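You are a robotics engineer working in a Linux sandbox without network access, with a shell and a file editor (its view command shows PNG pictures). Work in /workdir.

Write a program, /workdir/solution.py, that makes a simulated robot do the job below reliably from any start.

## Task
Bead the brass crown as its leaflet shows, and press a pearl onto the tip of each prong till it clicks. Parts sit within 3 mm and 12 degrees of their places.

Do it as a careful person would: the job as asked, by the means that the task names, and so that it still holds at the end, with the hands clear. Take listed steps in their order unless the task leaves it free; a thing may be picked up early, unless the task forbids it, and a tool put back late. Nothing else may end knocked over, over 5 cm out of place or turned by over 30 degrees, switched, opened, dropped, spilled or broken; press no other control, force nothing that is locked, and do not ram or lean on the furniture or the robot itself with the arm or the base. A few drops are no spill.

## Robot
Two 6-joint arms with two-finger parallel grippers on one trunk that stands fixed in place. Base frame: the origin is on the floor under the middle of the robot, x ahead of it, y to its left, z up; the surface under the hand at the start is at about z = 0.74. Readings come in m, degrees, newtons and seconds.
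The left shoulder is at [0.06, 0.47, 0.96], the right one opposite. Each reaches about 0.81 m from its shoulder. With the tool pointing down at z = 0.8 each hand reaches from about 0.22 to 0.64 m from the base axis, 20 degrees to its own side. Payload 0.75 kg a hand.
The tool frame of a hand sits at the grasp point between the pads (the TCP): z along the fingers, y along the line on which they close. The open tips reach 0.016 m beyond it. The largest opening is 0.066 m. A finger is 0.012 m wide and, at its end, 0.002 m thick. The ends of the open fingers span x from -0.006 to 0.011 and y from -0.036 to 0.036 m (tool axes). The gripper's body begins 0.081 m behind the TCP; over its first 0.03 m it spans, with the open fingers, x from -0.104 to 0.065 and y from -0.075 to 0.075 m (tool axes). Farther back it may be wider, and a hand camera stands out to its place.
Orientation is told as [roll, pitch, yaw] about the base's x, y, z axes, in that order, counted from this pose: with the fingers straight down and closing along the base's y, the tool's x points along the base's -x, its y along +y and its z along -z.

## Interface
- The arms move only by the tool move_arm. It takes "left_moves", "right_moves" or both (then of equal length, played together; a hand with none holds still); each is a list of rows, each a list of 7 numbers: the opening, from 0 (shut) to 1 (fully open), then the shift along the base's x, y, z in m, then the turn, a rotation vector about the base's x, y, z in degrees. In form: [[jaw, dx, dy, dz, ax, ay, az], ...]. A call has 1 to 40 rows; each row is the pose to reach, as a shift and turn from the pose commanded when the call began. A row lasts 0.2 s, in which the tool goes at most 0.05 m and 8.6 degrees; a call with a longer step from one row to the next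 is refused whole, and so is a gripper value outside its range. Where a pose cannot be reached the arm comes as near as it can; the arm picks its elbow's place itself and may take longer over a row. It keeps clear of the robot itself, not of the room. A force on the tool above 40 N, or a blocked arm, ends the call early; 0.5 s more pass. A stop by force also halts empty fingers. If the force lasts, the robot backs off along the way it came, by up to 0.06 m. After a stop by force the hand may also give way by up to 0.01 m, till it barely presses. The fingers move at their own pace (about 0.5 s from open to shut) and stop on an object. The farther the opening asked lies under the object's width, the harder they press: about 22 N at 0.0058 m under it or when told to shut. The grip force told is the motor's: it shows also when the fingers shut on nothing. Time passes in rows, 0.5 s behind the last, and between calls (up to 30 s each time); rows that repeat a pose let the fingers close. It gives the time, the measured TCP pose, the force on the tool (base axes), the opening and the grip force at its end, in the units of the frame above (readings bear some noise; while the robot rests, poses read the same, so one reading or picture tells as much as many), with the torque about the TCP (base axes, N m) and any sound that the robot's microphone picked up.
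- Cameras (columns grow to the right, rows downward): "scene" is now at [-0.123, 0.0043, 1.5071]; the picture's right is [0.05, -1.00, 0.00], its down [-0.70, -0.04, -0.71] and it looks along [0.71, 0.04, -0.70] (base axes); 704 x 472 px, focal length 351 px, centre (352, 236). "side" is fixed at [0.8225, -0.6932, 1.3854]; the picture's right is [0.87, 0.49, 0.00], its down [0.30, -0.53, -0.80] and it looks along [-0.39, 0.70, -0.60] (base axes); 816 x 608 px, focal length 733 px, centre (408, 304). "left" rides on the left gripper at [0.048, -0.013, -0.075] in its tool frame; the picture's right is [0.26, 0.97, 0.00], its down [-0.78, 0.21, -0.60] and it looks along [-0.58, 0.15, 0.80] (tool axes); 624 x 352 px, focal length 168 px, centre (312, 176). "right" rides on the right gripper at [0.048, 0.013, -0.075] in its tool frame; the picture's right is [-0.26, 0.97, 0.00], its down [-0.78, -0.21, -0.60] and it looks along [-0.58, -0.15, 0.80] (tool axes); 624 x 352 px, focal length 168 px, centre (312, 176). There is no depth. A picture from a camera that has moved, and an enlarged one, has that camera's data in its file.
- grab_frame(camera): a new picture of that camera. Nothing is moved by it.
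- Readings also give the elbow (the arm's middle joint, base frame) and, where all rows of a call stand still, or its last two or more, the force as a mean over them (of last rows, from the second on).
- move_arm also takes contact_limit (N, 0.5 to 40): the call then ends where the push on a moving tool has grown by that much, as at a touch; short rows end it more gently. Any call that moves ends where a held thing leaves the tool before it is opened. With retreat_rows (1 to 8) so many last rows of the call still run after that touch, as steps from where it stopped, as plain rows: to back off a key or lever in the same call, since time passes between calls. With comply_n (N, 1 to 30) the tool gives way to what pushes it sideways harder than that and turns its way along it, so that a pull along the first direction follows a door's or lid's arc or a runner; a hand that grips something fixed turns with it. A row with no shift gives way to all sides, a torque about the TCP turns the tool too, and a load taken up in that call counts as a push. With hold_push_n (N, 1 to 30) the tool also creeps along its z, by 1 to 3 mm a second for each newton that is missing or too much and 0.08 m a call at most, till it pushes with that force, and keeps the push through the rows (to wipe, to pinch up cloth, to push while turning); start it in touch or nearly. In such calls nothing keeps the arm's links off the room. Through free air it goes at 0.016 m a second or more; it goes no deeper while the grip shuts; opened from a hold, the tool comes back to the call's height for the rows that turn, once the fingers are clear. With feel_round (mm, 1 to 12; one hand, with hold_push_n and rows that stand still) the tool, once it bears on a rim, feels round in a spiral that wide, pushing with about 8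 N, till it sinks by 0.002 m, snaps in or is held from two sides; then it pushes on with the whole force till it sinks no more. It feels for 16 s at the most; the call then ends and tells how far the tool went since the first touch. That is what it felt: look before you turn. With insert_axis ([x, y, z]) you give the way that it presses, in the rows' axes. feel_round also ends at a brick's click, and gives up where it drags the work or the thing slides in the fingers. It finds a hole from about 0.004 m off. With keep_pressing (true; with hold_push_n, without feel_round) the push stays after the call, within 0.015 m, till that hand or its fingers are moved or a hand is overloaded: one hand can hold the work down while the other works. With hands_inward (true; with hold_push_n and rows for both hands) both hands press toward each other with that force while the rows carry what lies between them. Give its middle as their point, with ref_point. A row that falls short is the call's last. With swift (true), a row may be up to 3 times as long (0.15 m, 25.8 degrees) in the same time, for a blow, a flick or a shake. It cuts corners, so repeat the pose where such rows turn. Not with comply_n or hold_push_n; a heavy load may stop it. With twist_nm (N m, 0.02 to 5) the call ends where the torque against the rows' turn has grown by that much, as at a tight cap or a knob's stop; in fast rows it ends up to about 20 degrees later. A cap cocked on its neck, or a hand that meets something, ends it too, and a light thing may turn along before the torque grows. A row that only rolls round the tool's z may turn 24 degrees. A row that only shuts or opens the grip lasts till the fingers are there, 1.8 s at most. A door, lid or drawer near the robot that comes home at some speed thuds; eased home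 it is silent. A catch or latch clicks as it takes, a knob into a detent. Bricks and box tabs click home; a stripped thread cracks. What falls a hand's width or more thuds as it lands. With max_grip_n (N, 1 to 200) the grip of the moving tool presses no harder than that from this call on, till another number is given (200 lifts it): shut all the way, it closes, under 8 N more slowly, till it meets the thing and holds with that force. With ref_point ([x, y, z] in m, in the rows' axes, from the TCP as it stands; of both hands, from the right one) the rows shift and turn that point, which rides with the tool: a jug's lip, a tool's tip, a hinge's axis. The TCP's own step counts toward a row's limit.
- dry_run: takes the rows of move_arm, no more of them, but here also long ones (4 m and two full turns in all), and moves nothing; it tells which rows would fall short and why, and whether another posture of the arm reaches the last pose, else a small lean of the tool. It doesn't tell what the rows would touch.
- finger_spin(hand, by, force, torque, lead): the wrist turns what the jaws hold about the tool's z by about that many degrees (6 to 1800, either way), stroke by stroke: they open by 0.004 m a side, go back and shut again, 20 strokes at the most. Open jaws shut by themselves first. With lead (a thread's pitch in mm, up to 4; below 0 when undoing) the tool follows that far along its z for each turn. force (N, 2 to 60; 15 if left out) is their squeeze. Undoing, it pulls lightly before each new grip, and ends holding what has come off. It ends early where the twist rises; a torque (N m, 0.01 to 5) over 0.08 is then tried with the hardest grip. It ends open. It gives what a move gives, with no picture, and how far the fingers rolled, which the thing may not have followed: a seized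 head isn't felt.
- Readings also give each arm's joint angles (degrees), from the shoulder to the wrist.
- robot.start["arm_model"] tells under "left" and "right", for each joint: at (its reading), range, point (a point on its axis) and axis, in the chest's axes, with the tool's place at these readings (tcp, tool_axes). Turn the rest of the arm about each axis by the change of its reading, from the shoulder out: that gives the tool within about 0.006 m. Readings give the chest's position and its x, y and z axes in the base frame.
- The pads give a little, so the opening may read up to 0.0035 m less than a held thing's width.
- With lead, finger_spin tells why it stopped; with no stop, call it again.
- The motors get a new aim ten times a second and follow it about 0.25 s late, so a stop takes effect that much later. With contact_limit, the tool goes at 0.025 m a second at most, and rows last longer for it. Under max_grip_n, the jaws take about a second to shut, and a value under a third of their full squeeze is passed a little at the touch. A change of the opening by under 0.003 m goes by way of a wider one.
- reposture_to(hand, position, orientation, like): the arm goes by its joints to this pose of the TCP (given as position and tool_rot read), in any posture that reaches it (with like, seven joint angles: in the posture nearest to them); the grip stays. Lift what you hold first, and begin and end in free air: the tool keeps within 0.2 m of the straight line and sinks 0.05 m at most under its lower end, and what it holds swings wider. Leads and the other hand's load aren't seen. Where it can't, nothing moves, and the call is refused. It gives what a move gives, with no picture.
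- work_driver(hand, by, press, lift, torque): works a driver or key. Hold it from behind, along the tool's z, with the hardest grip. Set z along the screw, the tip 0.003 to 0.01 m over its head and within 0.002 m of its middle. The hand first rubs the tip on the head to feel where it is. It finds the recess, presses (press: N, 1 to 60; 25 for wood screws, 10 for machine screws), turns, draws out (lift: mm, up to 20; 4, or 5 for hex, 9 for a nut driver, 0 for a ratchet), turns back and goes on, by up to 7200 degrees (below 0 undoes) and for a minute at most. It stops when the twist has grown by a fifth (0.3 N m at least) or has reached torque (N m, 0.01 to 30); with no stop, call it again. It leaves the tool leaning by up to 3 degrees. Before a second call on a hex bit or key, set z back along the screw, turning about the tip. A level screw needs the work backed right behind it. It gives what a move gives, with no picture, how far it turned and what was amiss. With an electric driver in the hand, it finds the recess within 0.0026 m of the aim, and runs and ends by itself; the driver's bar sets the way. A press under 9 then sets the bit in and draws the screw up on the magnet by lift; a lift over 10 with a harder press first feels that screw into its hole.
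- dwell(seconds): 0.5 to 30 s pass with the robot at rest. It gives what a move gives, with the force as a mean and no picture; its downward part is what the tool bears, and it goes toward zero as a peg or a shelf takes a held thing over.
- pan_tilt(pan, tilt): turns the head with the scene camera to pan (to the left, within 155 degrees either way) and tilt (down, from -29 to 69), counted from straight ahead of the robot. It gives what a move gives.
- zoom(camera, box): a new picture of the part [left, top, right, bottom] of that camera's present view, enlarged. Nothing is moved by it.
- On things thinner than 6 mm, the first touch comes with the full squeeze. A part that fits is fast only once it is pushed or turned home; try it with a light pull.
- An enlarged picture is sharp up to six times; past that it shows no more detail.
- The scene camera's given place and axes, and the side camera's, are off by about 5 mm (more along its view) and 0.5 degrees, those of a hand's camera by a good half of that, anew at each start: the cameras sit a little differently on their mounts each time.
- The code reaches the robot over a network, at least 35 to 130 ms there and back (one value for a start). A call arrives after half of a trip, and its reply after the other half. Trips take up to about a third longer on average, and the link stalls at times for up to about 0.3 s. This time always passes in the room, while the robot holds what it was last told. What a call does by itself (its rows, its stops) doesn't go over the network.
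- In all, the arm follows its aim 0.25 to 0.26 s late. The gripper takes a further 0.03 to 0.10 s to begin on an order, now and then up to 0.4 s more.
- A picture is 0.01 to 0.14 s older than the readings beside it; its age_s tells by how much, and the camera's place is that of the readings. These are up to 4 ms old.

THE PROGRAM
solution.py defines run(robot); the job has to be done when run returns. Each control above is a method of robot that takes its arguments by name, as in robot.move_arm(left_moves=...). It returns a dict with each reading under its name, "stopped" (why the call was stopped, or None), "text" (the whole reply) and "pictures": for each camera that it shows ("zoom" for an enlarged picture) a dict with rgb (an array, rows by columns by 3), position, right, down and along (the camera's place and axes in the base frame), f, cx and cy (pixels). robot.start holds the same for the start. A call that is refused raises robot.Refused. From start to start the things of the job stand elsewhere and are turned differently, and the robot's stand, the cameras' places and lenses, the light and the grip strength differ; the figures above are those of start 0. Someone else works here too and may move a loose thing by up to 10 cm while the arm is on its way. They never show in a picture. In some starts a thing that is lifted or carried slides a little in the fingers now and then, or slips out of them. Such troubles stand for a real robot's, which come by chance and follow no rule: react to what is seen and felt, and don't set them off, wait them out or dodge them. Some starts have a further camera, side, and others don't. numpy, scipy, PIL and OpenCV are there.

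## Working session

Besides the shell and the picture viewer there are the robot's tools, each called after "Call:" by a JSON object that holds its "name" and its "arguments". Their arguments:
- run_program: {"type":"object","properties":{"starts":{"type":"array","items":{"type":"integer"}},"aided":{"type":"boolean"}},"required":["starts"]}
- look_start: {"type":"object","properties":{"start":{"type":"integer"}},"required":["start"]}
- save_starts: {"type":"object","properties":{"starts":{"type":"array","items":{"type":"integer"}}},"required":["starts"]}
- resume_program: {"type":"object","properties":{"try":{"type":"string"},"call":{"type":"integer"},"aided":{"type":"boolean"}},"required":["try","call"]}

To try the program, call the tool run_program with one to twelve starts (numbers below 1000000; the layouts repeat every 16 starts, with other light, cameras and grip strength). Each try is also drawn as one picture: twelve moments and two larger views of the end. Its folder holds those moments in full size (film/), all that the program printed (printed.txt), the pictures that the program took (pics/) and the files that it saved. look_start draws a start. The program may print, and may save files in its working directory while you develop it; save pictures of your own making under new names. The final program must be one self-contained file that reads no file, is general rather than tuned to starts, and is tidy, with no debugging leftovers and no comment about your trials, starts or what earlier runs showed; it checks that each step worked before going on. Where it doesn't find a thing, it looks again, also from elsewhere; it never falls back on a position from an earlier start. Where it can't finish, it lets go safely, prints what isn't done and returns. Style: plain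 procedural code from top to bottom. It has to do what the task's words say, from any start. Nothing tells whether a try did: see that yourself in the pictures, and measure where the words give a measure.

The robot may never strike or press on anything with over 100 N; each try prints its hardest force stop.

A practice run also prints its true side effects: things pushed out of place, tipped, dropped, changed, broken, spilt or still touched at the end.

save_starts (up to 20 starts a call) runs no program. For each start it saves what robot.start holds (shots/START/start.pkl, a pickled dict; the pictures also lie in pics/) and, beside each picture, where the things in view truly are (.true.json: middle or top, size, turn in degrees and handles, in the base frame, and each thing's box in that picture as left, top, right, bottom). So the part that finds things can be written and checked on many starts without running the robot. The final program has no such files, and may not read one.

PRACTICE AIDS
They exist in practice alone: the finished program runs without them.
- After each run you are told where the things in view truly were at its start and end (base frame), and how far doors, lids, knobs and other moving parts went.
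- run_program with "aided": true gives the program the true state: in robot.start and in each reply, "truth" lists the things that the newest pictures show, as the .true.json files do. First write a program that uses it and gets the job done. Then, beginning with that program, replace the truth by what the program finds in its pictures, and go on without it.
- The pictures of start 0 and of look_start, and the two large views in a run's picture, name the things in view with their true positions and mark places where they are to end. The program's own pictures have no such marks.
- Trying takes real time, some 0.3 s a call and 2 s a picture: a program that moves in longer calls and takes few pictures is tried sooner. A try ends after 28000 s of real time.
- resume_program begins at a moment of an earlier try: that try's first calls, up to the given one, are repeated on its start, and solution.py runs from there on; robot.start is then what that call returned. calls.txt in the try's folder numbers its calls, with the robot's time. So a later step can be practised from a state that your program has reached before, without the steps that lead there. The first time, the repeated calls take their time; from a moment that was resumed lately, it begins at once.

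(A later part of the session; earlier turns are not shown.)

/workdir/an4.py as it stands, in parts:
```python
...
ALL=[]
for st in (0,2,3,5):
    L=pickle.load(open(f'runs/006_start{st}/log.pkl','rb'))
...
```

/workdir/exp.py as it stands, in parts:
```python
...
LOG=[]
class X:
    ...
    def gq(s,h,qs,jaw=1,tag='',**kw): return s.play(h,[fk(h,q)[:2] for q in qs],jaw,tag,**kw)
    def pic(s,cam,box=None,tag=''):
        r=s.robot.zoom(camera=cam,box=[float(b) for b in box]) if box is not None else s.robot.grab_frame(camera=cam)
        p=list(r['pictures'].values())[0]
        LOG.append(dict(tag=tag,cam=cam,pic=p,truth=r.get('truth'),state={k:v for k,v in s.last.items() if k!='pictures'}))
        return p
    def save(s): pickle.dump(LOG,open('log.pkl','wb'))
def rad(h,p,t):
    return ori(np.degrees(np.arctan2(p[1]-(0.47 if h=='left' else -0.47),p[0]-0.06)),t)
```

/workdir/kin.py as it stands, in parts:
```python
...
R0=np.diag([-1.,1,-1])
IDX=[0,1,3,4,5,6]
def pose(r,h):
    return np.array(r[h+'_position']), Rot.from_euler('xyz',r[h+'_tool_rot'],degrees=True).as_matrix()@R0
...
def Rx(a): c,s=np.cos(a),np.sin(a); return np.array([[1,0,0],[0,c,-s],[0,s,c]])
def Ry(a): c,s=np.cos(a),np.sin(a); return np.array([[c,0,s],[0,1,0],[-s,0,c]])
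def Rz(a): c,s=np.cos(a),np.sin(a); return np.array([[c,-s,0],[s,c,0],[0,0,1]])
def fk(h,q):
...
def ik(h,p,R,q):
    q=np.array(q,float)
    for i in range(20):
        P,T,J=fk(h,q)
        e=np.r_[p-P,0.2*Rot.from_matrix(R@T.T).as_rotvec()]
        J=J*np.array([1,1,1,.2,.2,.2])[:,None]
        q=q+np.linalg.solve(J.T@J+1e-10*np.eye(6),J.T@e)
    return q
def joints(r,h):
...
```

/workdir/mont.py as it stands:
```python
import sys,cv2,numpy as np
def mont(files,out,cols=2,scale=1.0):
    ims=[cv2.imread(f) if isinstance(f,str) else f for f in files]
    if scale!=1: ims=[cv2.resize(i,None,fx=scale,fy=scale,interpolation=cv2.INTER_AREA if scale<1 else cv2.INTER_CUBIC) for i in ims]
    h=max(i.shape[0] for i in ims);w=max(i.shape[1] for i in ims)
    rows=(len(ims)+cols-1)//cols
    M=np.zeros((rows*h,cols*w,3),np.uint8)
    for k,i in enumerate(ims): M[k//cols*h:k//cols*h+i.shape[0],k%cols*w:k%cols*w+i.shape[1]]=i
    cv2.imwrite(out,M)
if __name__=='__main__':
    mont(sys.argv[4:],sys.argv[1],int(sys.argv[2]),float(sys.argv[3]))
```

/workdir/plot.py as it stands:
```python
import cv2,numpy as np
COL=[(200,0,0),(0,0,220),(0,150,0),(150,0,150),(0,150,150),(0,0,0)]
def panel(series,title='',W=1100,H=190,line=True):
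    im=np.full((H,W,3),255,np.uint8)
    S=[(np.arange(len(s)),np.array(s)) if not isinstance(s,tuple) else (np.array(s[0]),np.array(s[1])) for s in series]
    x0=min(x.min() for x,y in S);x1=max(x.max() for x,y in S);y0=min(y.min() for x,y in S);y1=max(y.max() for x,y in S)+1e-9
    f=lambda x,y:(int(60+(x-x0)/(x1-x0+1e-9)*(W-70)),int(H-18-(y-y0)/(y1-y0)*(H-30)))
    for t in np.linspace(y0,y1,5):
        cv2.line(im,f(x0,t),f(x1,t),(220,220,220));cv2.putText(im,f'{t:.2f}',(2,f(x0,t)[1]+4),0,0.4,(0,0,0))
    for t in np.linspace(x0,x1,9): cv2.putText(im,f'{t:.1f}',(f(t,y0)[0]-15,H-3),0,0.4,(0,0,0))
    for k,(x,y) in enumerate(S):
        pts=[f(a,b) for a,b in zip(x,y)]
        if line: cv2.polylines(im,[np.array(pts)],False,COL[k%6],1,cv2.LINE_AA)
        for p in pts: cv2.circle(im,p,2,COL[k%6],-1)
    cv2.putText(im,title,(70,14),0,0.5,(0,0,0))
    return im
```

View /workdir/pics/a.png

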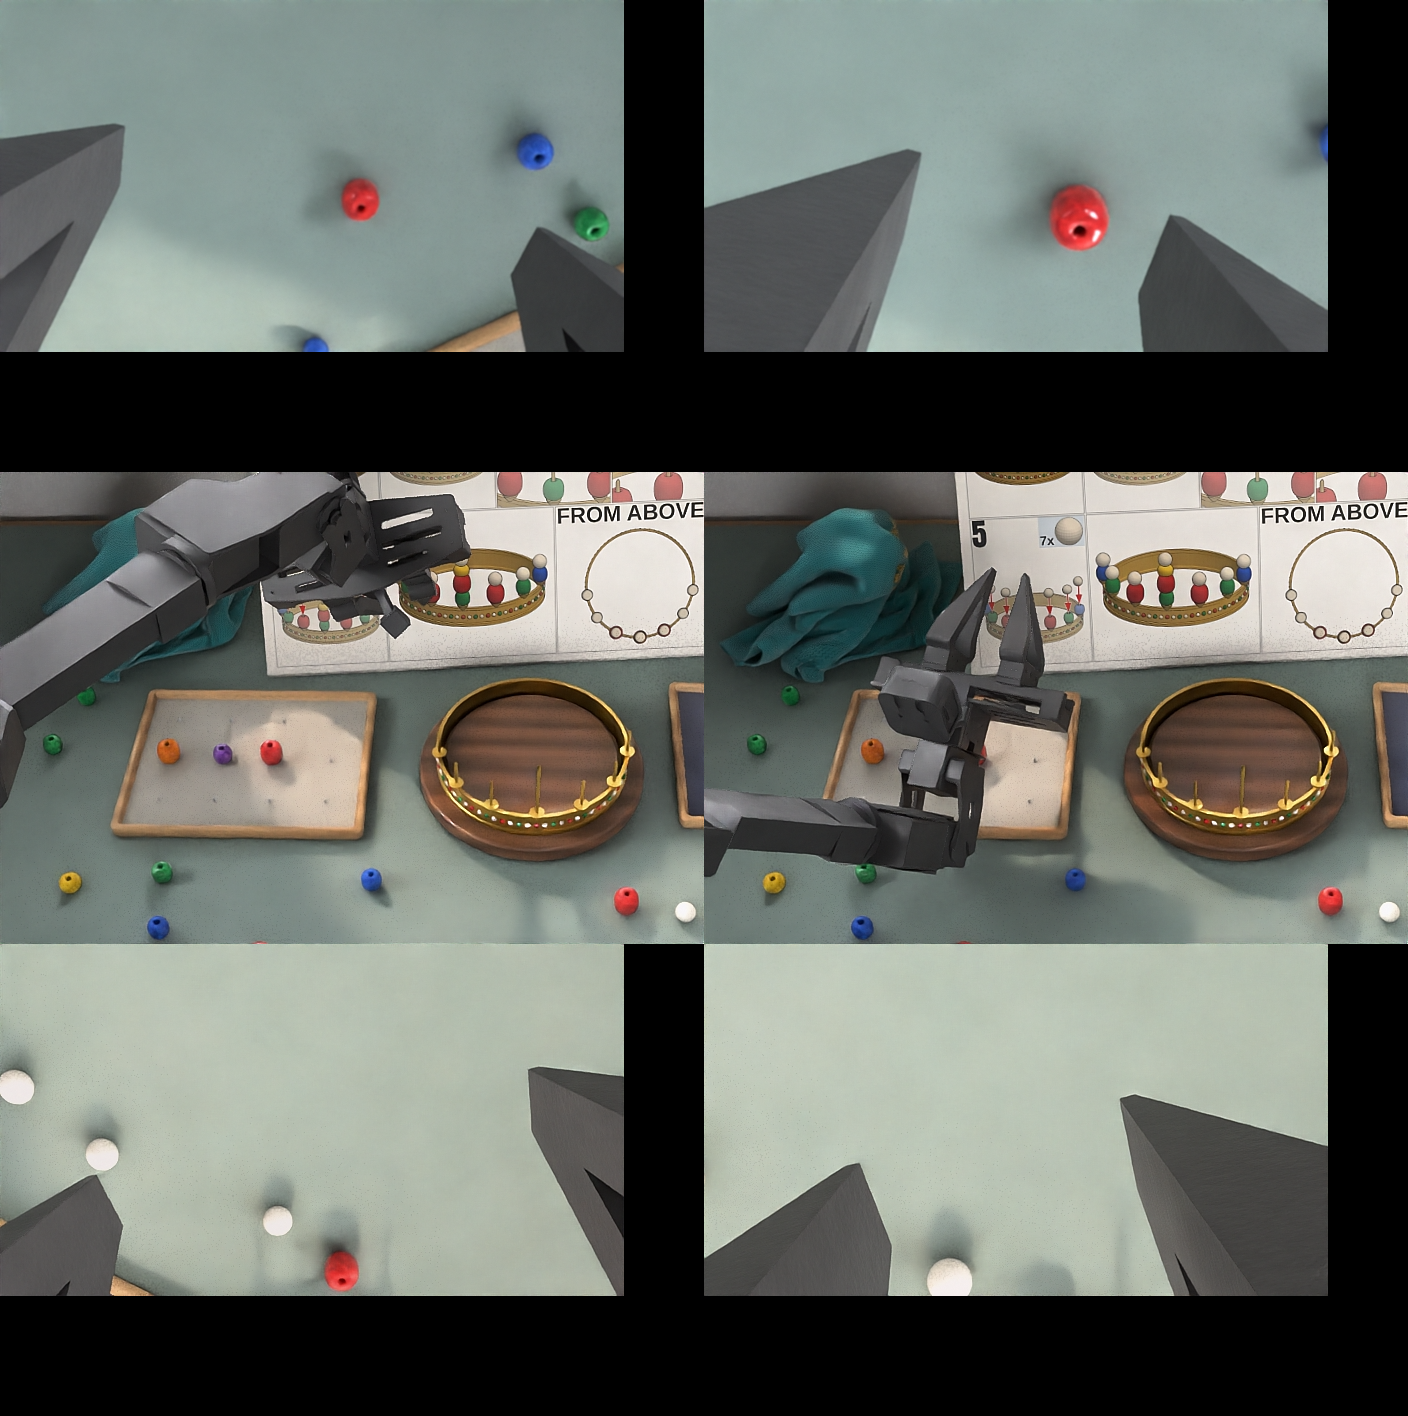

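```bash
cd /workdir; python3 - <<'EOF'
from kin import *
import pickle
np.set_printoptions(suppress=True,precision=1,linewidth=200)
L=pickle.load(open(f'runs/006_start0/log.pkl','rb'))
seen=set()
n=0
for e in L:
    if 'r' in e:
        n=n+1 if e['tag']=='band' else 0
        h=e['h'];P,R=pose(e['r'],h)
        ex=[l for l in e['r']['text'].split('\n') if not any(l.startswith(a) for a in('time','left','right','chest','head'))]
        if n==0 or ex: print(h[0],e['tag'],(P-e['p'])*1000,Rot.from_matrix(R@e['R'].T).as_rotvec(degrees=True),np.array(e['r'][h+'_joint angles'])[IDX],str(ex)[:200] if ex else '')
EOF
```

```text
l  [0.3 0.1 4.7] [ 0.5  0.7 -0.7] [ 10.2 -38.  141.3   0.5  39.5  -1.3] 
r  [0.6 0.7 3.6] [-0.7  0.9  0.3] [ 10.8 -37.7 141.3  -0.5  39.5   0. ] 
l  [-0.1  1.2  3.2] [ 0.1  0.3 -0. ] [ 48.2   3.9 106.1   0.2  70.4  -0.4] 
l  [-0.2  1.   3.2] [ 0.2  0.5 -0.2] [ 48.2   4.  105.9   0.3  70.6  -0.6] 
l  [-0.1  0.9  3.3] [ 0.2  0.5 -0.2] [ 48.2   4.  105.9   0.3  70.7  -0.6] 
l  [ 0. -1.  8.] [-0.   0.1 -0.2] [ 29.6  -3.7 144.2   2.4   4.7  -2.5] 
l  [-0.1  0.5  8.5] [ 0.1  0.  -0.1] [ 29.5   2.4 145.8   0.3  -3.   -0.5] 
l  [-3.9 -1.1  3. ] [-0.   0.7 -0.8] [  24.6    7.6  130.   126.1  -18.2 -104.9] 
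l  [0.8 0.3 6.8] [-0.1 -0.   0.5] [ 24.6  12.5 130.4 108.3 -16.4 -85.5] 
l  [-4.4 -0.3  0.4] [1.5 0.  0.2] [  18.9   26.6   99.5  174.8  -19.5 -175.2] 
l  [-1.4 -2.7  5.2] [ 1.1 -0.1  0. ] [  18.9   30.    99.5  175.1  -15.9 -175.2] 
l  [174.3 136.6 -47.9] [ 0.9  3.7 53.5] [  20.2   33.2   97.7  174.9  -17.4 -169.5] 
l  [174.  135.9 -46.8] [ 1.1  3.8 53.8] [  20.3   36.9   97.7  173.1  -14.  -167.5] 
l  [171.4 134.3 -47.4] [ 0.1  3.4 53. ] [  41.4   40.4   83.8  146.6  -33.  -118. ] 
l  [172.9 136.4 -46.5] [ 0.6  3.7 53.6] [  41.2   43.9   83.3  144.3  -31.1 -114.9] 
l  [166.1 132.  -55.5] [-2.5  5.2 52.3] [  34.3   68.3   13.3  160.4  -69.9 -136.9] 
l  [160.6 135.1 -81. ] [-0.1  6.8 52.3] [  34.3   67.3   25.   159.5  -62.6 -134. ] 
l  [136.8 115.4 -68.3] [-3.6  6.9 47.5] [  32.4   69.6   14.2  159.9  -64.8 -136.5] 
l  [133.2 117.  -79.4] [-2.8  7.7 47.5] [  32.4   67.2   26.5  158.3  -56.5 -132.9] 
l  [ 313.    97.7 -208.6] [56.4 22.3 53.8] [  29.8   46.    63.   174.8  -38.5 -138.7] 
l  [ 316.9   92.4 -184.4] [53.8 20.8 54. ] [  38.3   63.8   24.7  171.   -57.1 -131.2] 
l  [ 320.4   93.6 -183.1] [-53.5  21.7  53.9] [ 32.8  68.3  72.6  13.6 -82.9  -6.4] 
l  [ 317.5  166.8 -181.1] [-53.7  21.1  53.1] [ 35.4  70.2  67.7  15.2 -81.   -8.7] 
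l  [ 315.5  170.  -181.3] [46.8 -8.5 62.4] [   6.8   64.7   55.7  104.6  -77.8 -100.7] 
r  [-1.5 -3.6  2.4] [-0.3  0.4 -0.1] [ 48.1   3.5 106.7   0.1  70.3  -0.2] 
r  [-1.5 -3.2  2.1] [-0.5  0.5  0. ] [ 48.1   3.7 106.5   0.1  70.5  -0.3] 
r  [-1.4 -3.1  2.2] [-0.5  0.5  0. ] [ 48.1   3.7 106.4   0.1  70.5  -0.3] 
r  [-0.6  0.8  7.4] [-0.2  0.4  0.5] [ 29.5  -3.6 144.    2.9   5.2  -3.4] 
r  [-0.6 -0.5  6.9] [-0.2  0.3 -0. ] [ 29.5   2.6 145.7  -1.2  -2.9   1.1] 
r  [-86.7  44.6 -30.4] [-2.2  0.9 -6.1] [ 28.3   4.4 144.8  -8.4  -2.2   5.4] 
r  [-83.3  46.  -27. ] [-1.9  0.6 -5.8] [ 28.   10.9 144.8  -4.5  -9.1   1.1] 
r  [-87.   41.8 -32.4] [-2.   1.7 -5.7] [  30.6   23.   113.4  138.1  -16.5 -124.7] 
r  [-84.3  42.5 -29.7] [-1.7  1.7 -6.5] [  30.6   27.3  113.1  126.5  -13.9 -111.9] 
r  [-85.3  38.8 -40. ] [-3.3  1.3 -5.5] [ 66.8  23.4 114.9 126.8 -35.3 -84.1] 
r  [-83.6  41.8 -29.4] [-2.1  1.  -6.2] [ 66.8  26.5 114.9 121.8 -33.2 -77.2] 
r  [-83.1  38.7 -33.6] [-3.  -0.1 -6.3] [  71.2   33.3   94.3  150.   -24.8 -136.3] 
r  [-82.5  42.3 -30.1] [-2.4  0.1 -6.3] [  71.2   36.9   94.   145.8  -21.5 -131.4] 
r  [-82.   41.7 -37.5] [-2.4  0.6 -6.1] [  58.6   36.7   70.9  161.8  -39.6 -151.9] 
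r  [-81.2  44.3 -30.1] [-1.9  0.5 -6.2] [  58.7   38.6   72.1  160.4  -36.2 -149.9] 
r  [-84.8  40.  -55.9] [-3.5  2.7 -6.4] [  53.5   38.    72.9  159.3  -34.7 -149.1] 
r  [-81.8  44.1 -30.5] [-1.7  1.2 -6.1] [  53.5   38.4   74.2  157.   -30.9 -146.7] 
r  [-80.2  47.4 -25.6] [-1.   1.3 -6. ] [  51.9  -46.3  150.9  146.6  -54.2 -118.1] 
```

```bash
cd /workdir; python3 - <<'EOF'
from kin import *
import pickle
L=pickle.load(open(f'runs/006_start0/log.pkl','rb'))
base=set(L[0]['r'])
n=0
for i,e in enumerate(L):
    if 'r' in e:
        ex=set(e['r'])-base
        t=[l for l in e['r']['text'].split('\n') if not any(l.startswith(a) for a in('time','left_','right_','chest','head','left joints allow','right joints allow'))]
        if (ex-{'right joints allow a turn about the tool\'s z of'} or e['r']['stopped'] or t) and n<9: n+=1;print(i,e['h'],e['r']['time'],e['r']['stopped'],t)
print([ (i,e['r']['time']) for i,e in enumerate(L[:45]) if 'r' in e])
EOF
```

```text
4 left 7.8 None []
5 left 8.6 None []
25 left 32.7 None ['left hand out of reach, approached as far as the arm can: row 1 (row 1: joint 4, 6 at its end (1 is at the shoulder); short by 0.008 m and 1.0 degrees)']
31 left 39.7 None ['left hand out of reach, approached as far as the arm can: row 1 (row 1: joint 4 at its end (1 is at the shoulder); short by 0.032 m and 8.0 degrees)']
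47 left 59.6 None ['left hand out of reach, approached as far as the arm can: row 5 (row 5: joint 2 at its end (1 is at the shoulder); short by 0.014 m and 1.0 degrees)']
55 left 69.2 None ['left hand out of reach, approached as far as the arm can: row 1 (row 1: joint 2 at its end (1 is at the shoulder); short by 0.01 m and 1.0 degrees)']
58 left 72.5 None ['left hand out of reach, approached as far as the arm can: row 3 (row 3: joint 2 at its end (1 is at the shoulder); short by 0.005 m and 1.0 degrees)']
63 left 79.8 None ['left hand out of reach, approached as far as the arm can: row 3 (row 3: joint 4 at its end (1 is at the shoulder); short by 0.031 m and 8.0 degrees)']
67 left 85.0 None ['left hand out of reach, approached as far as the arm can: row 1 (row 1: joint 2 at its end (1 is at the shoulder); short by 0.009 m and 0.0 degrees)']
[(0, 2.2), (1, 4.4), (2, 6.7), (4, 7.8), (5, 8.6), (7, 10.4), (8, 11.5), (9, 13.0), (10, 14.2), (11, 15.5), (12, 16.7), (13, 17.9), (14, 19.1), (15, 21.1), (16, 21.9), (17, 23.2), (18, 24.5), (19, 25.7), (20, 27.0), (21, 28.2), (22, 29.5), (23, 30.9), (24, 31.9), (25, 32.7), (26, 34.0), (27, 35.2), (28, 36.5), (29, 37.7), (30, 38.9), (31, 39.7), (32, 40.5), (33, 41.8), (34, 43.2), (35, 44.4), (36, 45.6), (37, 46.8), (38, 48.0), (39, 49.5), (40, 50.3), (41, 51.5), (42, 52.7), (43, 54.1), (44, 55.3)]
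```

```bash
cd /workdir; cat >> kin.py <<'EOF'
def iks(h,p,R,near=None):
    sg=1 if h=='left' else -1
    w=np.array(p)-0.19974*R[:,2]-[0.06,0.47*sg,0.96]
    r=np.hypot(w[0],w[1]);d=np.hypot(r,w[2]);L1=np.hypot(0.05955,0.3);L2=0.3
    if d>L1+L2: return None
    up=np.arctan2(w[2],r)+np.arccos((L1*L1+d*d-L2*L2)/(2*L1*d))
    q1=np.pi/2-up-np.arctan2(0.05955,0.3)
    dn=-np.arctan2(w[2]-L1*np.sin(up),r-L1*np.cos(up))
    az=np.arctan2(w[1],w[0])
    M=(Rz(az)@Ry(dn)).T@R@np.array([[0,0,-1],[0,1,0],[1,0,0.]])
    q4=np.arctan2(M[1,0],-M[2,0]) if np.hypot(M[1,0],M[2,0])>1e-6 else 0
    if abs(q4)>np.pi/2: q4-=np.pi*np.sign(q4)
    M=Rx(-q4)@M;q5=np.arctan2(-M[2,0],M[0,0]);M=Ry(-q5)@M;q6=np.arctan2(M[2,1],M[1,1])
    return np.degrees([-sg*az,q1,dn-q1+np.pi/2,-sg*q4,q5,-sg*q6])
EOF
cat >> exp.py <<'EOF'
def euler(R): return Rot.from_matrix(R@R0.T).as_euler('xyz',degrees=True)
def repo(x,h,q):
    p,R,_=fk(h,q)
    r=x.robot.reposture_to(hand=h,position=list(map(float,p)),orientation=list(map(float,euler(R))),like=list(map(float,np.insert(q,2,0))))
    x.cmd[h]=[p,R];x.last=r;x.q=getattr(x,'q',{});x.q[h]=np.array(q)
    LOG.append(dict(tag='repo',h=h,p=p,R=R,q=np.array(q),wall=time.time(),r={k:v for k,v in r.items() if k!='pictures'}))
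def jm(x,h,q,jaw=1,tag='',prof=None,**kw):
    q0=x.q[h]
    if prof is None:
        n=1
        while True:
            P=[fk(h,q0+(q-q0)*i/n) for i in range(n+1)]
            if all(np.linalg.norm(a[0]-b[0])<0.045 and Rot.from_matrix(a[1]@b[1].T).magnitude()<0.14 for a,b in zip(P,P[1:])) and np.abs(q-q0).max()/n<12: break
            n+=1
        prof=np.arange(1,n+1)/n
    r=x.gq(h,[q0+(q-q0)*a for a in prof],jaw,tag,**kw);x.q[h]=np.array(q);LOG[-1]['q']=np.array(q);return r
EOF
cat > body.py <<'EOF'
def run(robot):
    x=X(robot); t0=time.time(); rng=np.random.default_rng(1)
    for h,sg in (('left',1),('right',-1)):
        p=[0.38,0.42*sg,1.0]; repo(x,h,iks(h,p,rad(h,p,30)))
    for h,sg in (('left',1),('right',-1)):
        for a,b,z,t,da in ((.36,.3,.83,35,0),(.45,.35,.83,35,0),(.45,.35,.83,35,20),(.58,.3,.83,35,0),(.4,.15,.83,35,-25),(.36,.0,.83,35,0),(.5,.0,.92,38,0),(.55,.03,.92,42,0)):
            p=np.array([a,b*sg,z]); R=Rz(np.radians(da))@rad(h,p,t); jm(x,h,iks(h,p+[0,0,.03],R))
            q0=iks(h,p,R); jm(x,h,q0)
            B=np.array([0.6,1.5,1.2,1.2,1.2,1.2]); sgn=rng.choice([-1,1],6)
            for k in range(6):
                sgn=-sgn
                jm(x,h,q0+sgn*B*rng.uniform(.8,1.2,6),prof=(.5,.85,1),tag='band'); LOG[-1]['sgn']=sgn
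        if h=='left':
            robot.pan_tilt(pan=0,tilt=45)
            d=np.array([.707,0,-.707]); p=np.array([-0.123,0,1.507])+0.62*d+[0,-.04,0]
            z=np.array([0,-1.,0])
            for nm,y in (('side',d),('flat',np.array([-.707,0,-.707]))):
                R=np.array([np.cross(y,z),y,z]).T
                if R[2,0]>0: R=R*[-1,-1,1]
                jm(x,h,iks(h,p,R),jaw=0.4)
                P=x.pic('scene',[232,176,412,296],tag='shape')
        p=[0.38,0.42*sg,1.0]; jm(x,h,iks(h,p,rad(h,p,30)))
    x.save(); print(time.time()-t0, t0)
EOF
python3 -c "
from kin import *
for h in ('left','right'):
  for q in ([30,10,100,20,30,-10],[50,30,80,-60,-20,40]): print(iks(h,*fk(h,q)[:2]))
"
cat kin.py exp.py body.py > solution.py
```

```text
[ 30.  10. 100.  20.  30. -10.]
[ 50.  30.  80. -60. -20.  40.]
[ 30.  10. 100.  20.  30. -10.]
[ 50.  30.  80. -60. -20.  40.]
```

Call:
{"name": "run_program", "arguments": {"starts": [0,3,5]}}

```text
start 0: the program ran to its end; ended at 181 s after 137 calls; force stops 0; side effects: none; picture: runs/007_start0/film.png
truly, at the start (base frame, m): blue crown bead middle [0.414, 0.231, 0.747], turned -51.0 degrees; green crown bead middle [0.465, 0.237, 0.747], turned 153.0 degrees; red crown bead middle [0.388, 0.153, 0.749], turned 123.0 degrees; green crown bead middle [0.602, 0.353, 0.747], turned 108.0 degrees; red crown bead middle [0.435, -0.115, 0.749], turned -16.0 degrees; yellow crown bead middle [0.458, 0.307, 0.745], turned -120.0 degrees; red crown bead middle [0.579, 0.165, 0.756], turned 46.0 degrees; green crown bead middle [0.661, 0.337, 0.747], turned 171.0 degrees; blue crown bead middle [0.457, 0.076, 0.747], turned 129.0 degrees; pearl middle [0.61, -0.303, 0.753], turned -147.0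 degrees; pearl middle [0.528, -0.3, 0.753], turned 169.0 degrees; pearl middle [0.426, -0.294, 0.747], turned 79.0 degrees; pearl middle [0.654, -0.236, 0.753], turned -150.0 degrees; pearl middle [0.438, -0.249, 0.747], turned -5.0 degrees; pearl middle [0.427, -0.159, 0.747], turned 171.0 degrees; pearl middle [0.416, -0.381, 0.747], turned 136.0 degrees
truly, at the end (base frame, m): blue crown bead middle [0.414, 0.231, 0.747], turned -51.0 degrees; green crown bead middle [0.465, 0.237, 0.747], turned 153.0 degrees; red crown bead middle [0.388, 0.153, 0.749], turned 123.0 degrees; green crown bead middle [0.602, 0.353, 0.747], turned 108.0 degrees; red crown bead middle [0.435, -0.115, 0.749], turned -16.0 degrees; yellow crown bead middle [0.458, 0.307, 0.745], turned -120.0 degrees; red crown bead middle [0.579, 0.165, 0.756], turned 47.0 degrees; green crown bead middle [0.661, 0.337, 0.747], turned 171.0 degrees; blue crown bead middle [0.457, 0.076, 0.747], turned 129.0 degrees; pearl middle [0.61, -0.303, 0.753], turned -147.0 degrees; pearl middle [0.528, -0.3, 0.753], turned 169.0 degrees; pearl middle [0.426, -0.294, 0.747], turned 79.0 degrees; pearl middle [0.654, -0.236, 0.753], turned -150.0 degrees; pearl middle [0.438, -0.249, 0.747], turned -5.0 degrees; pearl middle [0.427, -0.159, 0.747], turned 171.0 degrees; pearl middle [0.416, -0.381, 0.747], turned 136.0 degrees
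236.78200888633728 1797881130.1675854

start 3: the program ran to its end; ended at 178 s after 137 calls; force stops 0; side effects: none; picture: runs/007_start3/film.png
truly, at the start (base frame, m): blue crown bead middle [0.647, 0.241, 0.753], turned -137.0 degrees; green crown bead middle [0.445, 0.145, 0.747], turned -137.0 degrees; red crown bead middle [0.567, 0.411, 0.749], turned -164.0 degrees; green crown bead middle [0.432, 0.316, 0.747], turned 108.0 degrees; red crown bead middle [0.471, 0.437, 0.749], turned 74.0 degrees; yellow crown bead middle [0.646, 0.456, 0.745], turned 101.0 degrees; red crown bead middle [0.345, 0.327, 0.749], turned 165.0 degrees; green crown bead middle [0.461, 0.377, 0.747], turned -175.0 degrees; blue crown bead middle [0.43, 0.2, 0.747], turned 0.0 degrees; pearl middle [0.669, -0.227, 0.747], turned 143.0 degrees; pearl middle [0.394, 0.027, 0.747], turned -150.0 degrees; pearl middle [0.611, -0.353, 0.747], turned 118.0 degrees; pearl middle [0.504, -0.111, 0.753], turned 88.0 degrees; pearl middle [0.41, -0.228, 0.747], turned -169.0 degrees; pearl middle [0.414, -0.316, 0.747], turned 5.0 degrees; pearl middle [0.626, -0.146, 0.753], turned 2.0 degrees
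truly, at the end (base frame, m): blue crown bead middle [0.647, 0.241, 0.753], turned -137.0 degrees; green crown bead middle [0.445, 0.145, 0.747], turned -137.0 degrees; red crown bead middle [0.567, 0.411, 0.749], turned -164.0 degrees; green crown bead middle [0.432, 0.316, 0.747], turned 108.0 degrees; red crown bead middle [0.471, 0.437, 0.749], turned 74.0 degrees; yellow crown bead middle [0.646, 0.456, 0.745], turned 101.0 degrees; red crown bead middle [0.345, 0.327, 0.749], turned 165.0 degrees; green crown bead middle [0.459, 0.313, 0.747], turned -168.0 degrees; blue crown bead middle [0.43, 0.2, 0.747], turned 0.0 degrees; pearl middle [0.669, -0.227, 0.747], turned 143.0 degrees; pearl middle [0.394, 0.027, 0.747], turned -150.0 degrees; pearl middle [0.611, -0.353, 0.747], turned 118.0 degrees; pearl middle [0.504, -0.111, 0.753], turned 88.0 degrees; pearl middle [0.41, -0.228, 0.747], turned -169.0 degrees; pearl middle [0.414, -0.316, 0.747], turned 5.0 degrees; pearl middle [0.626, -0.146, 0.753], turned 2.0 degrees
227.11452770233154 1797881123.063478

start 5: the program ran to its end; ended at 186 s after 137 calls; force stops 0; side effects: none; picture: runs/007_start5/film.png
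truly, at the start (base frame, m): blue crown bead middle [0.432, 0.099, 0.747], turned 105.0 degrees; green crown bead middle [0.449, -0.008, 0.747], turned 128.0 degrees; red crown bead middle [0.339, 0.136, 0.749], turned -117.0 degrees; green crown bead middle [0.547, 0.389, 0.747], turned 155.0 degrees; red crown bead middle [0.526, 0.256, 0.756], turned 54.0 degrees; yellow crown bead middle [0.446, -0.067, 0.745], turned -53.0 degrees; red crown bead middle [0.599, 0.338, 0.749], turned 74.0 degrees; green crown bead middle [0.439, 0.146, 0.747], turned -96.0 degrees; blue crown bead middle [0.477, 0.357, 0.747], turned -35.0 degrees; pearl middle [0.451, -0.427, 0.747], turned -97.0 degrees; pearl middle [0.525, -0.439, 0.747], turned 62.0 degrees; pearl middle [0.565, -0.431, 0.747], turned 44.0 degrees; pearl middle [0.408, -0.133, 0.747], turned 129.0 degrees; pearl middle [0.349, -0.256, 0.747], turned 147.0 degrees; pearl middle [0.44, -0.186, 0.747], turned -72.0 degrees; pearl middle [0.659, -0.171, 0.747], turned -122.0 degrees
truly, at the end (base frame, m): blue crown bead middle [0.432, 0.099, 0.747], turned 105.0 degrees; green crown bead middle [0.449, -0.008, 0.747], turned 128.0 degrees; red crown bead middle [0.339, 0.136, 0.749], turned -117.0 degrees; green crown bead middle [0.547, 0.389, 0.747], turned 155.0 degrees; red crown bead middle [0.526, 0.256, 0.756], turned 54.0 degrees; yellow crown bead middle [0.446, -0.067, 0.745], turned -53.0 degrees; red crown bead middle [0.599, 0.338, 0.749], turned 74.0 degrees; green crown bead middle [0.439, 0.146, 0.747], turned -96.0 degrees; blue crown bead middle [0.477, 0.357, 0.747], turned -35.0 degrees; pearl middle [0.451, -0.427, 0.747], turned -97.0 degrees; pearl middle [0.525, -0.439, 0.747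], turned 62.0 degrees; pearl middle [0.565, -0.431, 0.747], turned 44.0 degrees; pearl middle [0.408, -0.133, 0.747], turned 129.0 degrees; pearl middle [0.349, -0.256, 0.747], turned 147.0 degrees; pearl middle [0.44, -0.186, 0.747], turned -72.0 degrees; pearl middle [0.659, -0.171, 0.747], turned -122.0 degrees
240.1241798400879 1797881125.8684554
```

```bash
cd /workdir; sed -i 's/for st in (0,2,3,5)/for st in (0,3,5)/; s/006_/007_/g; s/c=ik(h,e\[.p.\],e\[.R.\],q)/c=e["q"]/' an4.py; python3 an4.py; python3 - <<'EOF'
from kin import *
import pickle
np.set_printoptions(suppress=True,precision=1,linewidth=200)
L=pickle.load(open(f'runs/007_start0/log.pkl','rb'))
t=0
for e in L:
    if 'r' in e:
        h=e['h'];P,R=pose(e['r'],h)
        ex=[l for l in e['r']['text'].split('\n') if not any(l.startswith(a) for a in('time','left_','right_','chest','head','left joints allow','right joints allow'))]
        if h=='left' and(e['tag']!='band' or ex): print(h[0],e['tag'],round(e['r']['time']-t,1),(P-e['p'])*1000,e['q'],np.array(e['r'][h+'_joint angles'])[IDX]-e['q'],str(ex)[:200] if ex else '')
        t=e['r']['time']
EOF
```

```text
[ 29.   6. 147.   1.  -6.  -1.] b [-0.02  0.53  0.29  0.07  0.22 -0.08] w [0.09 0.5  0.45 1.07 0.23 0.85] sd [0.05 0.11 0.08 0.75 0.06 0.87]
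[ 17.  12. 132.   5.   1.  -3.] b [-0.    0.79  0.22  2.6   0.32 -2.61] w [ 0.15  0.65  0.33  0.36  0.12 -0.14] sd [0.03 0.02 0.05 1.74 0.19 1.94]
[ 25.  15. 130. -74.  15.  99.] b [-0.13  0.8   0.35  0.15 -0.08 -0.1 ] w [ 0.16  0.67  0.3  -0.44  0.25  0.62] sd [0.11 0.05 0.05 0.52 0.28 0.47]
[17. 31. 99.  2. 16. -2.] b [-0.07  1.23  0.3   0.11  0.2  -0.14] w [0.18 0.85 0.4  0.33 0.2  0.27] sd [0.1  0.05 0.18 0.4  0.26 0.29]
[ 36.  22. 118.  58.  22. -85.] b [ 0.04  0.99  0.33 -0.39 -0.01  0.19] w [ 0.17  0.76  0.45 -0.09  0.11  0.29] sd [0.08 0.09 0.16 0.38 0.24 0.27]
[57. 33. 97. -1. 17. -2.] b [ 0.01  1.15  0.42 -0.14  0.16  0.11] w [ 0.1   0.88  0.33  0.33  0.1  -0.25] sd [0.09 0.06 0.09 0.62 0.09 0.77]
[46. 40. 68.  1. 35.  1.] b [-0.01  1.33  0.46  0.07  0.2  -0.08] w [0.12 1.   0.4  0.15 0.13 0.08] sd [0.06 0.05 0.17 0.06 0.31 0.07]
[41. 41. 66. -1. 33. -1.] b [-0.07  1.35  0.48  0.1   0.34 -0.08] w [ 0.1   0.98  0.38  0.33  0.23 -0.06] sd [0.06 0.13 0.27 0.22 0.28 0.21]
0 left b [-0.03  1.02  0.36  0.32  0.17 -0.35] w [0.13 0.79 0.38 0.25 0.17 0.21] sd [0.07 0.07 0.13 0.59 0.21 0.61]
    K Nm/deg [ 1.46  2.08  5.26  0.   -0.27  0.03] corr [ 0.55  0.8   0.9   0.03 -0.05  0.29]
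0 right b [-0.01  1.    0.37 -0.24  0.16  0.17] w [0.15 0.76 0.43 0.22 0.19 0.21] sd [0.09 0.08 0.11 0.7  0.15 0.72]
    K Nm/deg [ 0.56  2.27  4.95  0.05 -0.75  0.01] corr [ 0.26  0.82  0.93  0.3  -0.16  0.05]
3 left b [-0.01  1.01  0.34  0.39  0.22 -0.42] w [0.13 0.75 0.48 0.31 0.2  0.28] sd [0.1  0.13 0.2  0.57 0.21 0.62]
    K Nm/deg [ 1.84  2.03  5.15  0.   -0.72  0.02] corr [ 0.68  0.72  0.91  0.03 -0.14  0.17]
3 right b [-0.03  0.98  0.35 -0.29  0.16  0.2 ] w [ 0.17  0.73  0.4   0.39  0.21 -0.06] sd [0.1  0.15 0.22 0.57 0.16 0.65]
    K Nm/deg [ 0.96  2.38  4.    0.06 -1.41 -0.03] corr [ 0.56  0.84  0.85  0.42 -0.39 -0.3 ]
5 left b [ 0.    1.04  0.39 -0.41  0.11  0.43] w [0.11 0.77 0.41 0.42 0.09 0.35] sd [0.08 0.1  0.15 0.7  0.16 0.68]
    K Nm/deg [ 1.03  2.22  5.71 -0.01  1.09  0.01] corr [ 0.32  0.79  0.91 -0.09  0.15  0.16]
5 right b [-0.    1.02  0.37 -0.33  0.16  0.28] w [0.15 0.8  0.45 0.48 0.26 0.14] sd [0.09 0.11 0.21 0.71 0.21 0.72]
    K Nm/deg [ 0.73  2.34  4.34  0.03 -1.15 -0.  ] corr [ 0.34  0.83  0.88  0.26 -0.33 -0.05]
l repo 1.9 [-0.6 -0.9 -6.6] [  8.9 -23.2 129.9  -0.   43.3   0. ] [ 0.2  1.   0.1  0.   0.3 -0. ] 
l  1.6 [-0.7  2.2 -0.1] [ 29.5  -2.2 144.8   0.    2.4  -0. ] [-0.3 -0.1  0.   2.9  0.8 -3. ] 
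l  0.8 [-1.1  1.5  0.4] [ 29.5   4.4 146.1  -0.   -5.4   0. ] [-0.1 -0.4  0.  -0.5  0.9  0.7] 
l  1.2 [-5.   1.2 -4.8] [ 17.1   7.2 131.8   0.    6.   -0. ] [-0.   0.1  0.8  1.7 -0.2 -2. ] 
l  0.9 [-0.7  0.  -1.1] [ 17.1  12.4 132.9  -0.   -0.3   0. ] [-0.   0.1 -0.1  4.   0.6 -4. ] 
l  2.1 [ -6.4   3.3 -13.7] [ 24.5   8.6 129.8 -58.2  18.1  79.9] [-0.3  1.4  0.7  0.8 -0.5 -0.4] 
l  1.1 [-0.3  2.4 -1.2] [ 24.5  13.6 130.8 -76.7  15.8  99.2] [-0.2  0.1 -0.   1.   0.3 -1. ] 
l  2.5 [-6.1  0.5 -7.2] [18.1 27.1 98.9 -0.  19.   0. ] [ 0.2  0.2  0.8 -0.6  0.1  0.6] 
l  0.9 [-2.2 -0.9 -4.1] [18.1 30.6 99.8 -0.  14.6  0. ] [ 0.1  0.4 -0.1  0.1  0.6 -0.3] 
l  2.1 [ -1.3   2.7 -14. ] [ 35.7  17.5 115.5  48.9  24.2 -73.9] [-0.1  1.7  0.1 -0.3 -0.4  0. ] 
l  0.9 [-0.4  1.  -2.6] [ 35.7  21.6 116.5  58.8  21.2 -84.6] [-0.1  0.3  0.   0.   0.  -0.1] 
l  2.2 [-3.2  5.4 -7.8] [57.4 28.7 96.   0.  20.3 -0. ] [ 0.1  0.3  0.7 -0.2  0.5  0.4] 
l  0.9 [-1.7  1.8 -2.9] [57.4 32.1 96.9  0.  16.  -0. ] [ 0.1  0.1  0.2  0.5  0.4 -0.5] 
l  1.4 [ -0.2   4.6 -11.5] [46.9 36.6 64.6 -0.  40.8 -0. ] [-0.3  0.3  1.1  0.  -0.3 -0.4] 
l  0.8 [ 0.7  3.  -6.4] [46.9 38.2 67.6 -0.  36.2  0. ] [-0.3  0.5 -0.   0.   0.5 -0.2] 
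l  1.0 [ -2.6   4.4 -34. ] [41.9 37.9 64.  -0.  36.1  0. ] [-0.1  2.3  1.  -0.3 -0.   0.2] 
l  0.9 [-0.6  2.6 -8.7] [41.9 39.6 66.8 -0.  31.6  0. ] [-0.1  0.6  0.1 -0.3  0.5  0.2] 
l  4.9 [  4.   -2.2 -19.6] [ 50.5  17.6 104.4 -57.2 -49.1  90.4] [-0.1  2.  -0.1 -0.3  0.5  0.1] 
l  3.3 [  2.9  -0.7 -19. ] [ 50.5  17.6 104.4 -57.2 -49.1   0.4] [-0.1  1.6  0.5  0.2  0.2 -0.5] 
l  4.4 [ 1.6 -0.9 -4.6] [  8.9 -23.2 129.9  -0.   43.3   0. ] [ 0.3  1.1 -0.2 -0.5  0.  -0.1] 
```

```bash
cd /workdir; python3 - <<'EOF'
from kin import *
import pickle,cv2
from plot import *
from mont import mont
np.set_printoptions(suppress=True,precision=2,linewidth=200)
L=pickle.load(open('runs/003_start0/log.pkl','rb'))
E=[];T=[]
for e in L[2:]:
    if 'r' in e:
        q=joints(e['r'],'left');c=ik('left',e['p'],e['R'],q);E.append(q-c);T.append((fk('left',q)[2]*180/np.pi).T@np.r_[e['r']['left_force'],e['r']['left_torque']])
E=np.array(E);T=np.array(T)
for j in range(6): print(j,np.polyfit(E[:,j],T[:,j],1),np.corrcoef(E[:,j],T[:,j])[0,1],T[:,j].min(),T[:,j].max(),E[:,j].min(),E[:,j].max())
L=pickle.load(open(f'runs/007_start0/log.pkl','rb'))
ims=[]
for e in L:
    if 'pic' in e:
        p=e['pic'];im=p['rgb'][...,::-1].copy();P,R=pose(e['state'],'left');C=np.array([p['right'],p['down'],p['along']]).T
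        def pr(X): c=(P+R@X-p['position'])@C;return tuple((c[:2]/c[2]*p['f']+[p['cx'],p['cy']]).astype(int))
        a=0 if not ims else 1
        for z in range(-140,21,20):
            for w in range(-80,81,20):
                X=np.array([0,0,z*.001]);X[a]=w*.001;cv2.circle(im,pr(X),2 if (z or w) else 4,(0,0,255),-1)
        ims.append(im)
mont(ims,'pics/a.png',2,1.1)
EOF
```

```text
0 [2.46 0.08] 0.6737316683944874 -0.9152607587634769 1.0403799052202545 -0.3221652374795667 0.20948282736727464
1 [ 1.57 -0.42] 0.6778749001174944 -2.5611728883511224 3.509655328938988 -0.334575873343816 1.773858162301984
2 [6.42 1.94] 0.9252217675588202 -3.612908802753097 3.852033465695328 -0.8452851994229036 0.3857100577262145
3 [ 0.05 -0.02] 0.14135811132286483 -0.12278920758930083 0.0983705767796572 0.06789324415865905 1.089243022534368
4 [-2.67  3.21] -0.5578026726672712 -2.0194867696337826 1.9761249373475407 0.7195277336555712 1.4893612852861544
5 [-0.21 -0.13] -0.5651486934117456 -0.10499409415718156 0.0967507141010166 -1.0978519008697707 -0.18634654212356838
```

View /workdir/pics/a.png

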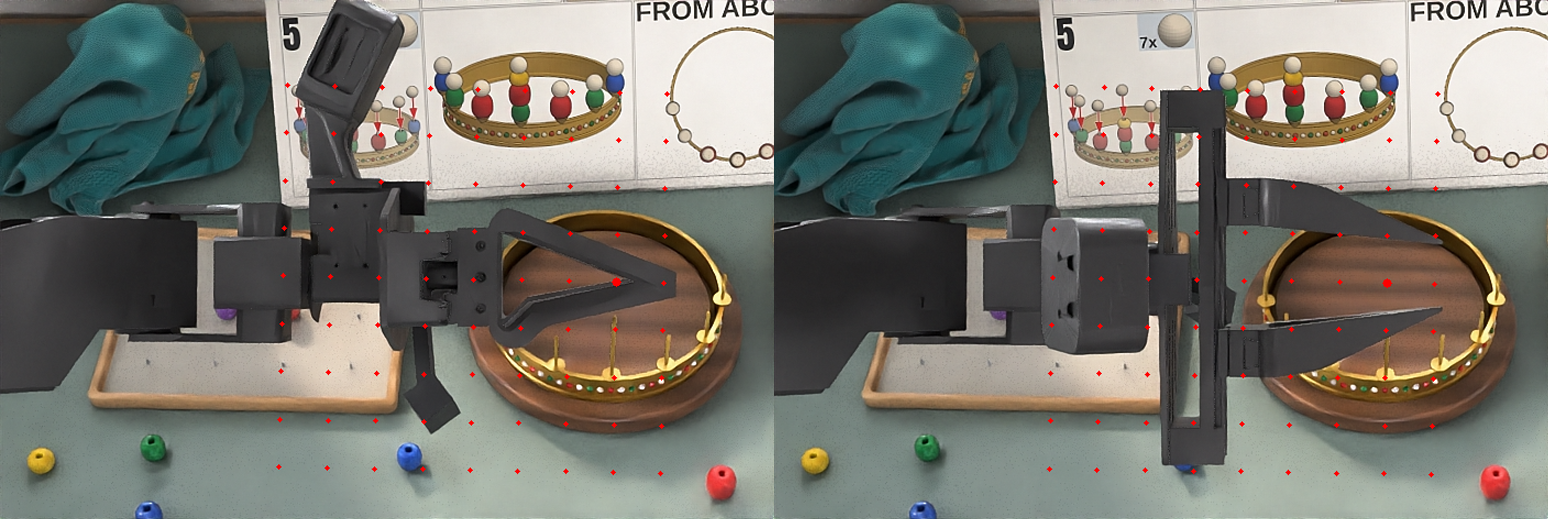

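```bash
cd /workdir; cat > an5.py <<'EOF'
from kin import *
import json,cv2
from scipy.optimize import least_squares
np.set_printoptions(suppress=True,precision=4,linewidth=200)
def load(f):
    p=json.load(open(f+'.json'));p['rgb']=cv2.imread(f+'.png')[...,::-1].copy()
    for k in('position','right','down','along'):p[k]=np.array(p[k])
    return p
A=load('runs/002_start0/pics/008_zoom');B=load('runs/002_start0/pics/011_zoom')
ua=np.array([(186,225),(217,285),(283,328),(370,347),(457,335),(522,294),(549,236),(189,187),(218,246),(285,284),(379,257),(462,290),(527,256),(555,198)],float)
ub=np.array([(484,140),(374,133),(274,156),(202,209),(172,280),(198,357),(277,423),(488,85),(378,76),(277,90),(204,75),(173,213),(198,299),(277,364)],float)
def pr(p,X):
    c=(X-p['position'])@np.array([p['right'],p['down'],p['along']]).T;return c[:,:2]/c[:,2:]*p['f']+[p['cx'],p['cy']]
def pts(x):
    a=x[3]+np.pi+np.radians(x[5])*np.arange(-3,4);c=np.c_[x[0]+x[4]*np.cos(a),x[1]+x[4]*np.sin(a),np.full(7,x[2])]
    return np.r_[c,c+np.outer([x[6],x[6],x[7],x[8],x[7],x[6],x[6]],[0,0,1])]
def res(x): return np.r_[(pr(A,pts(x))+x[9:11]-ua).ravel(),(pr(B,pts(x))+x[11:13]-ub).ravel(),x[9:]*0.01]
s=least_squares(res,[.57,-.03,.78,0,.07,26,.022,.026,.052,0,0,0,0]);print(s.x,np.abs(s.fun).max())
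EOF
python3 an5.py; python3 - <<'EOF'
import cv2
a=cv2.imread('/workdir/runs/003_start0/pics/015_zoom.png');b=cv2.imread('/workdir/runs/002_start0/pics/011_zoom.png')[330:560,130:560]
cv2.imwrite('/workdir/pics/a.png',cv2.vconcat([cv2.resize(a[:260],(1404,585),interpolation=cv2.INTER_CUBIC),cv2.resize(b,(1404,751),interpolation=cv2.INTER_CUBIC)]))
EOF
```

```text
[ 0.5678 -0.0508  0.7877  0.0056  0.0763 26.8934  0.0228  0.0268  0.0529 21.6116 -2.4277  2.6224 21.605 ] 1.9710381504013128
```

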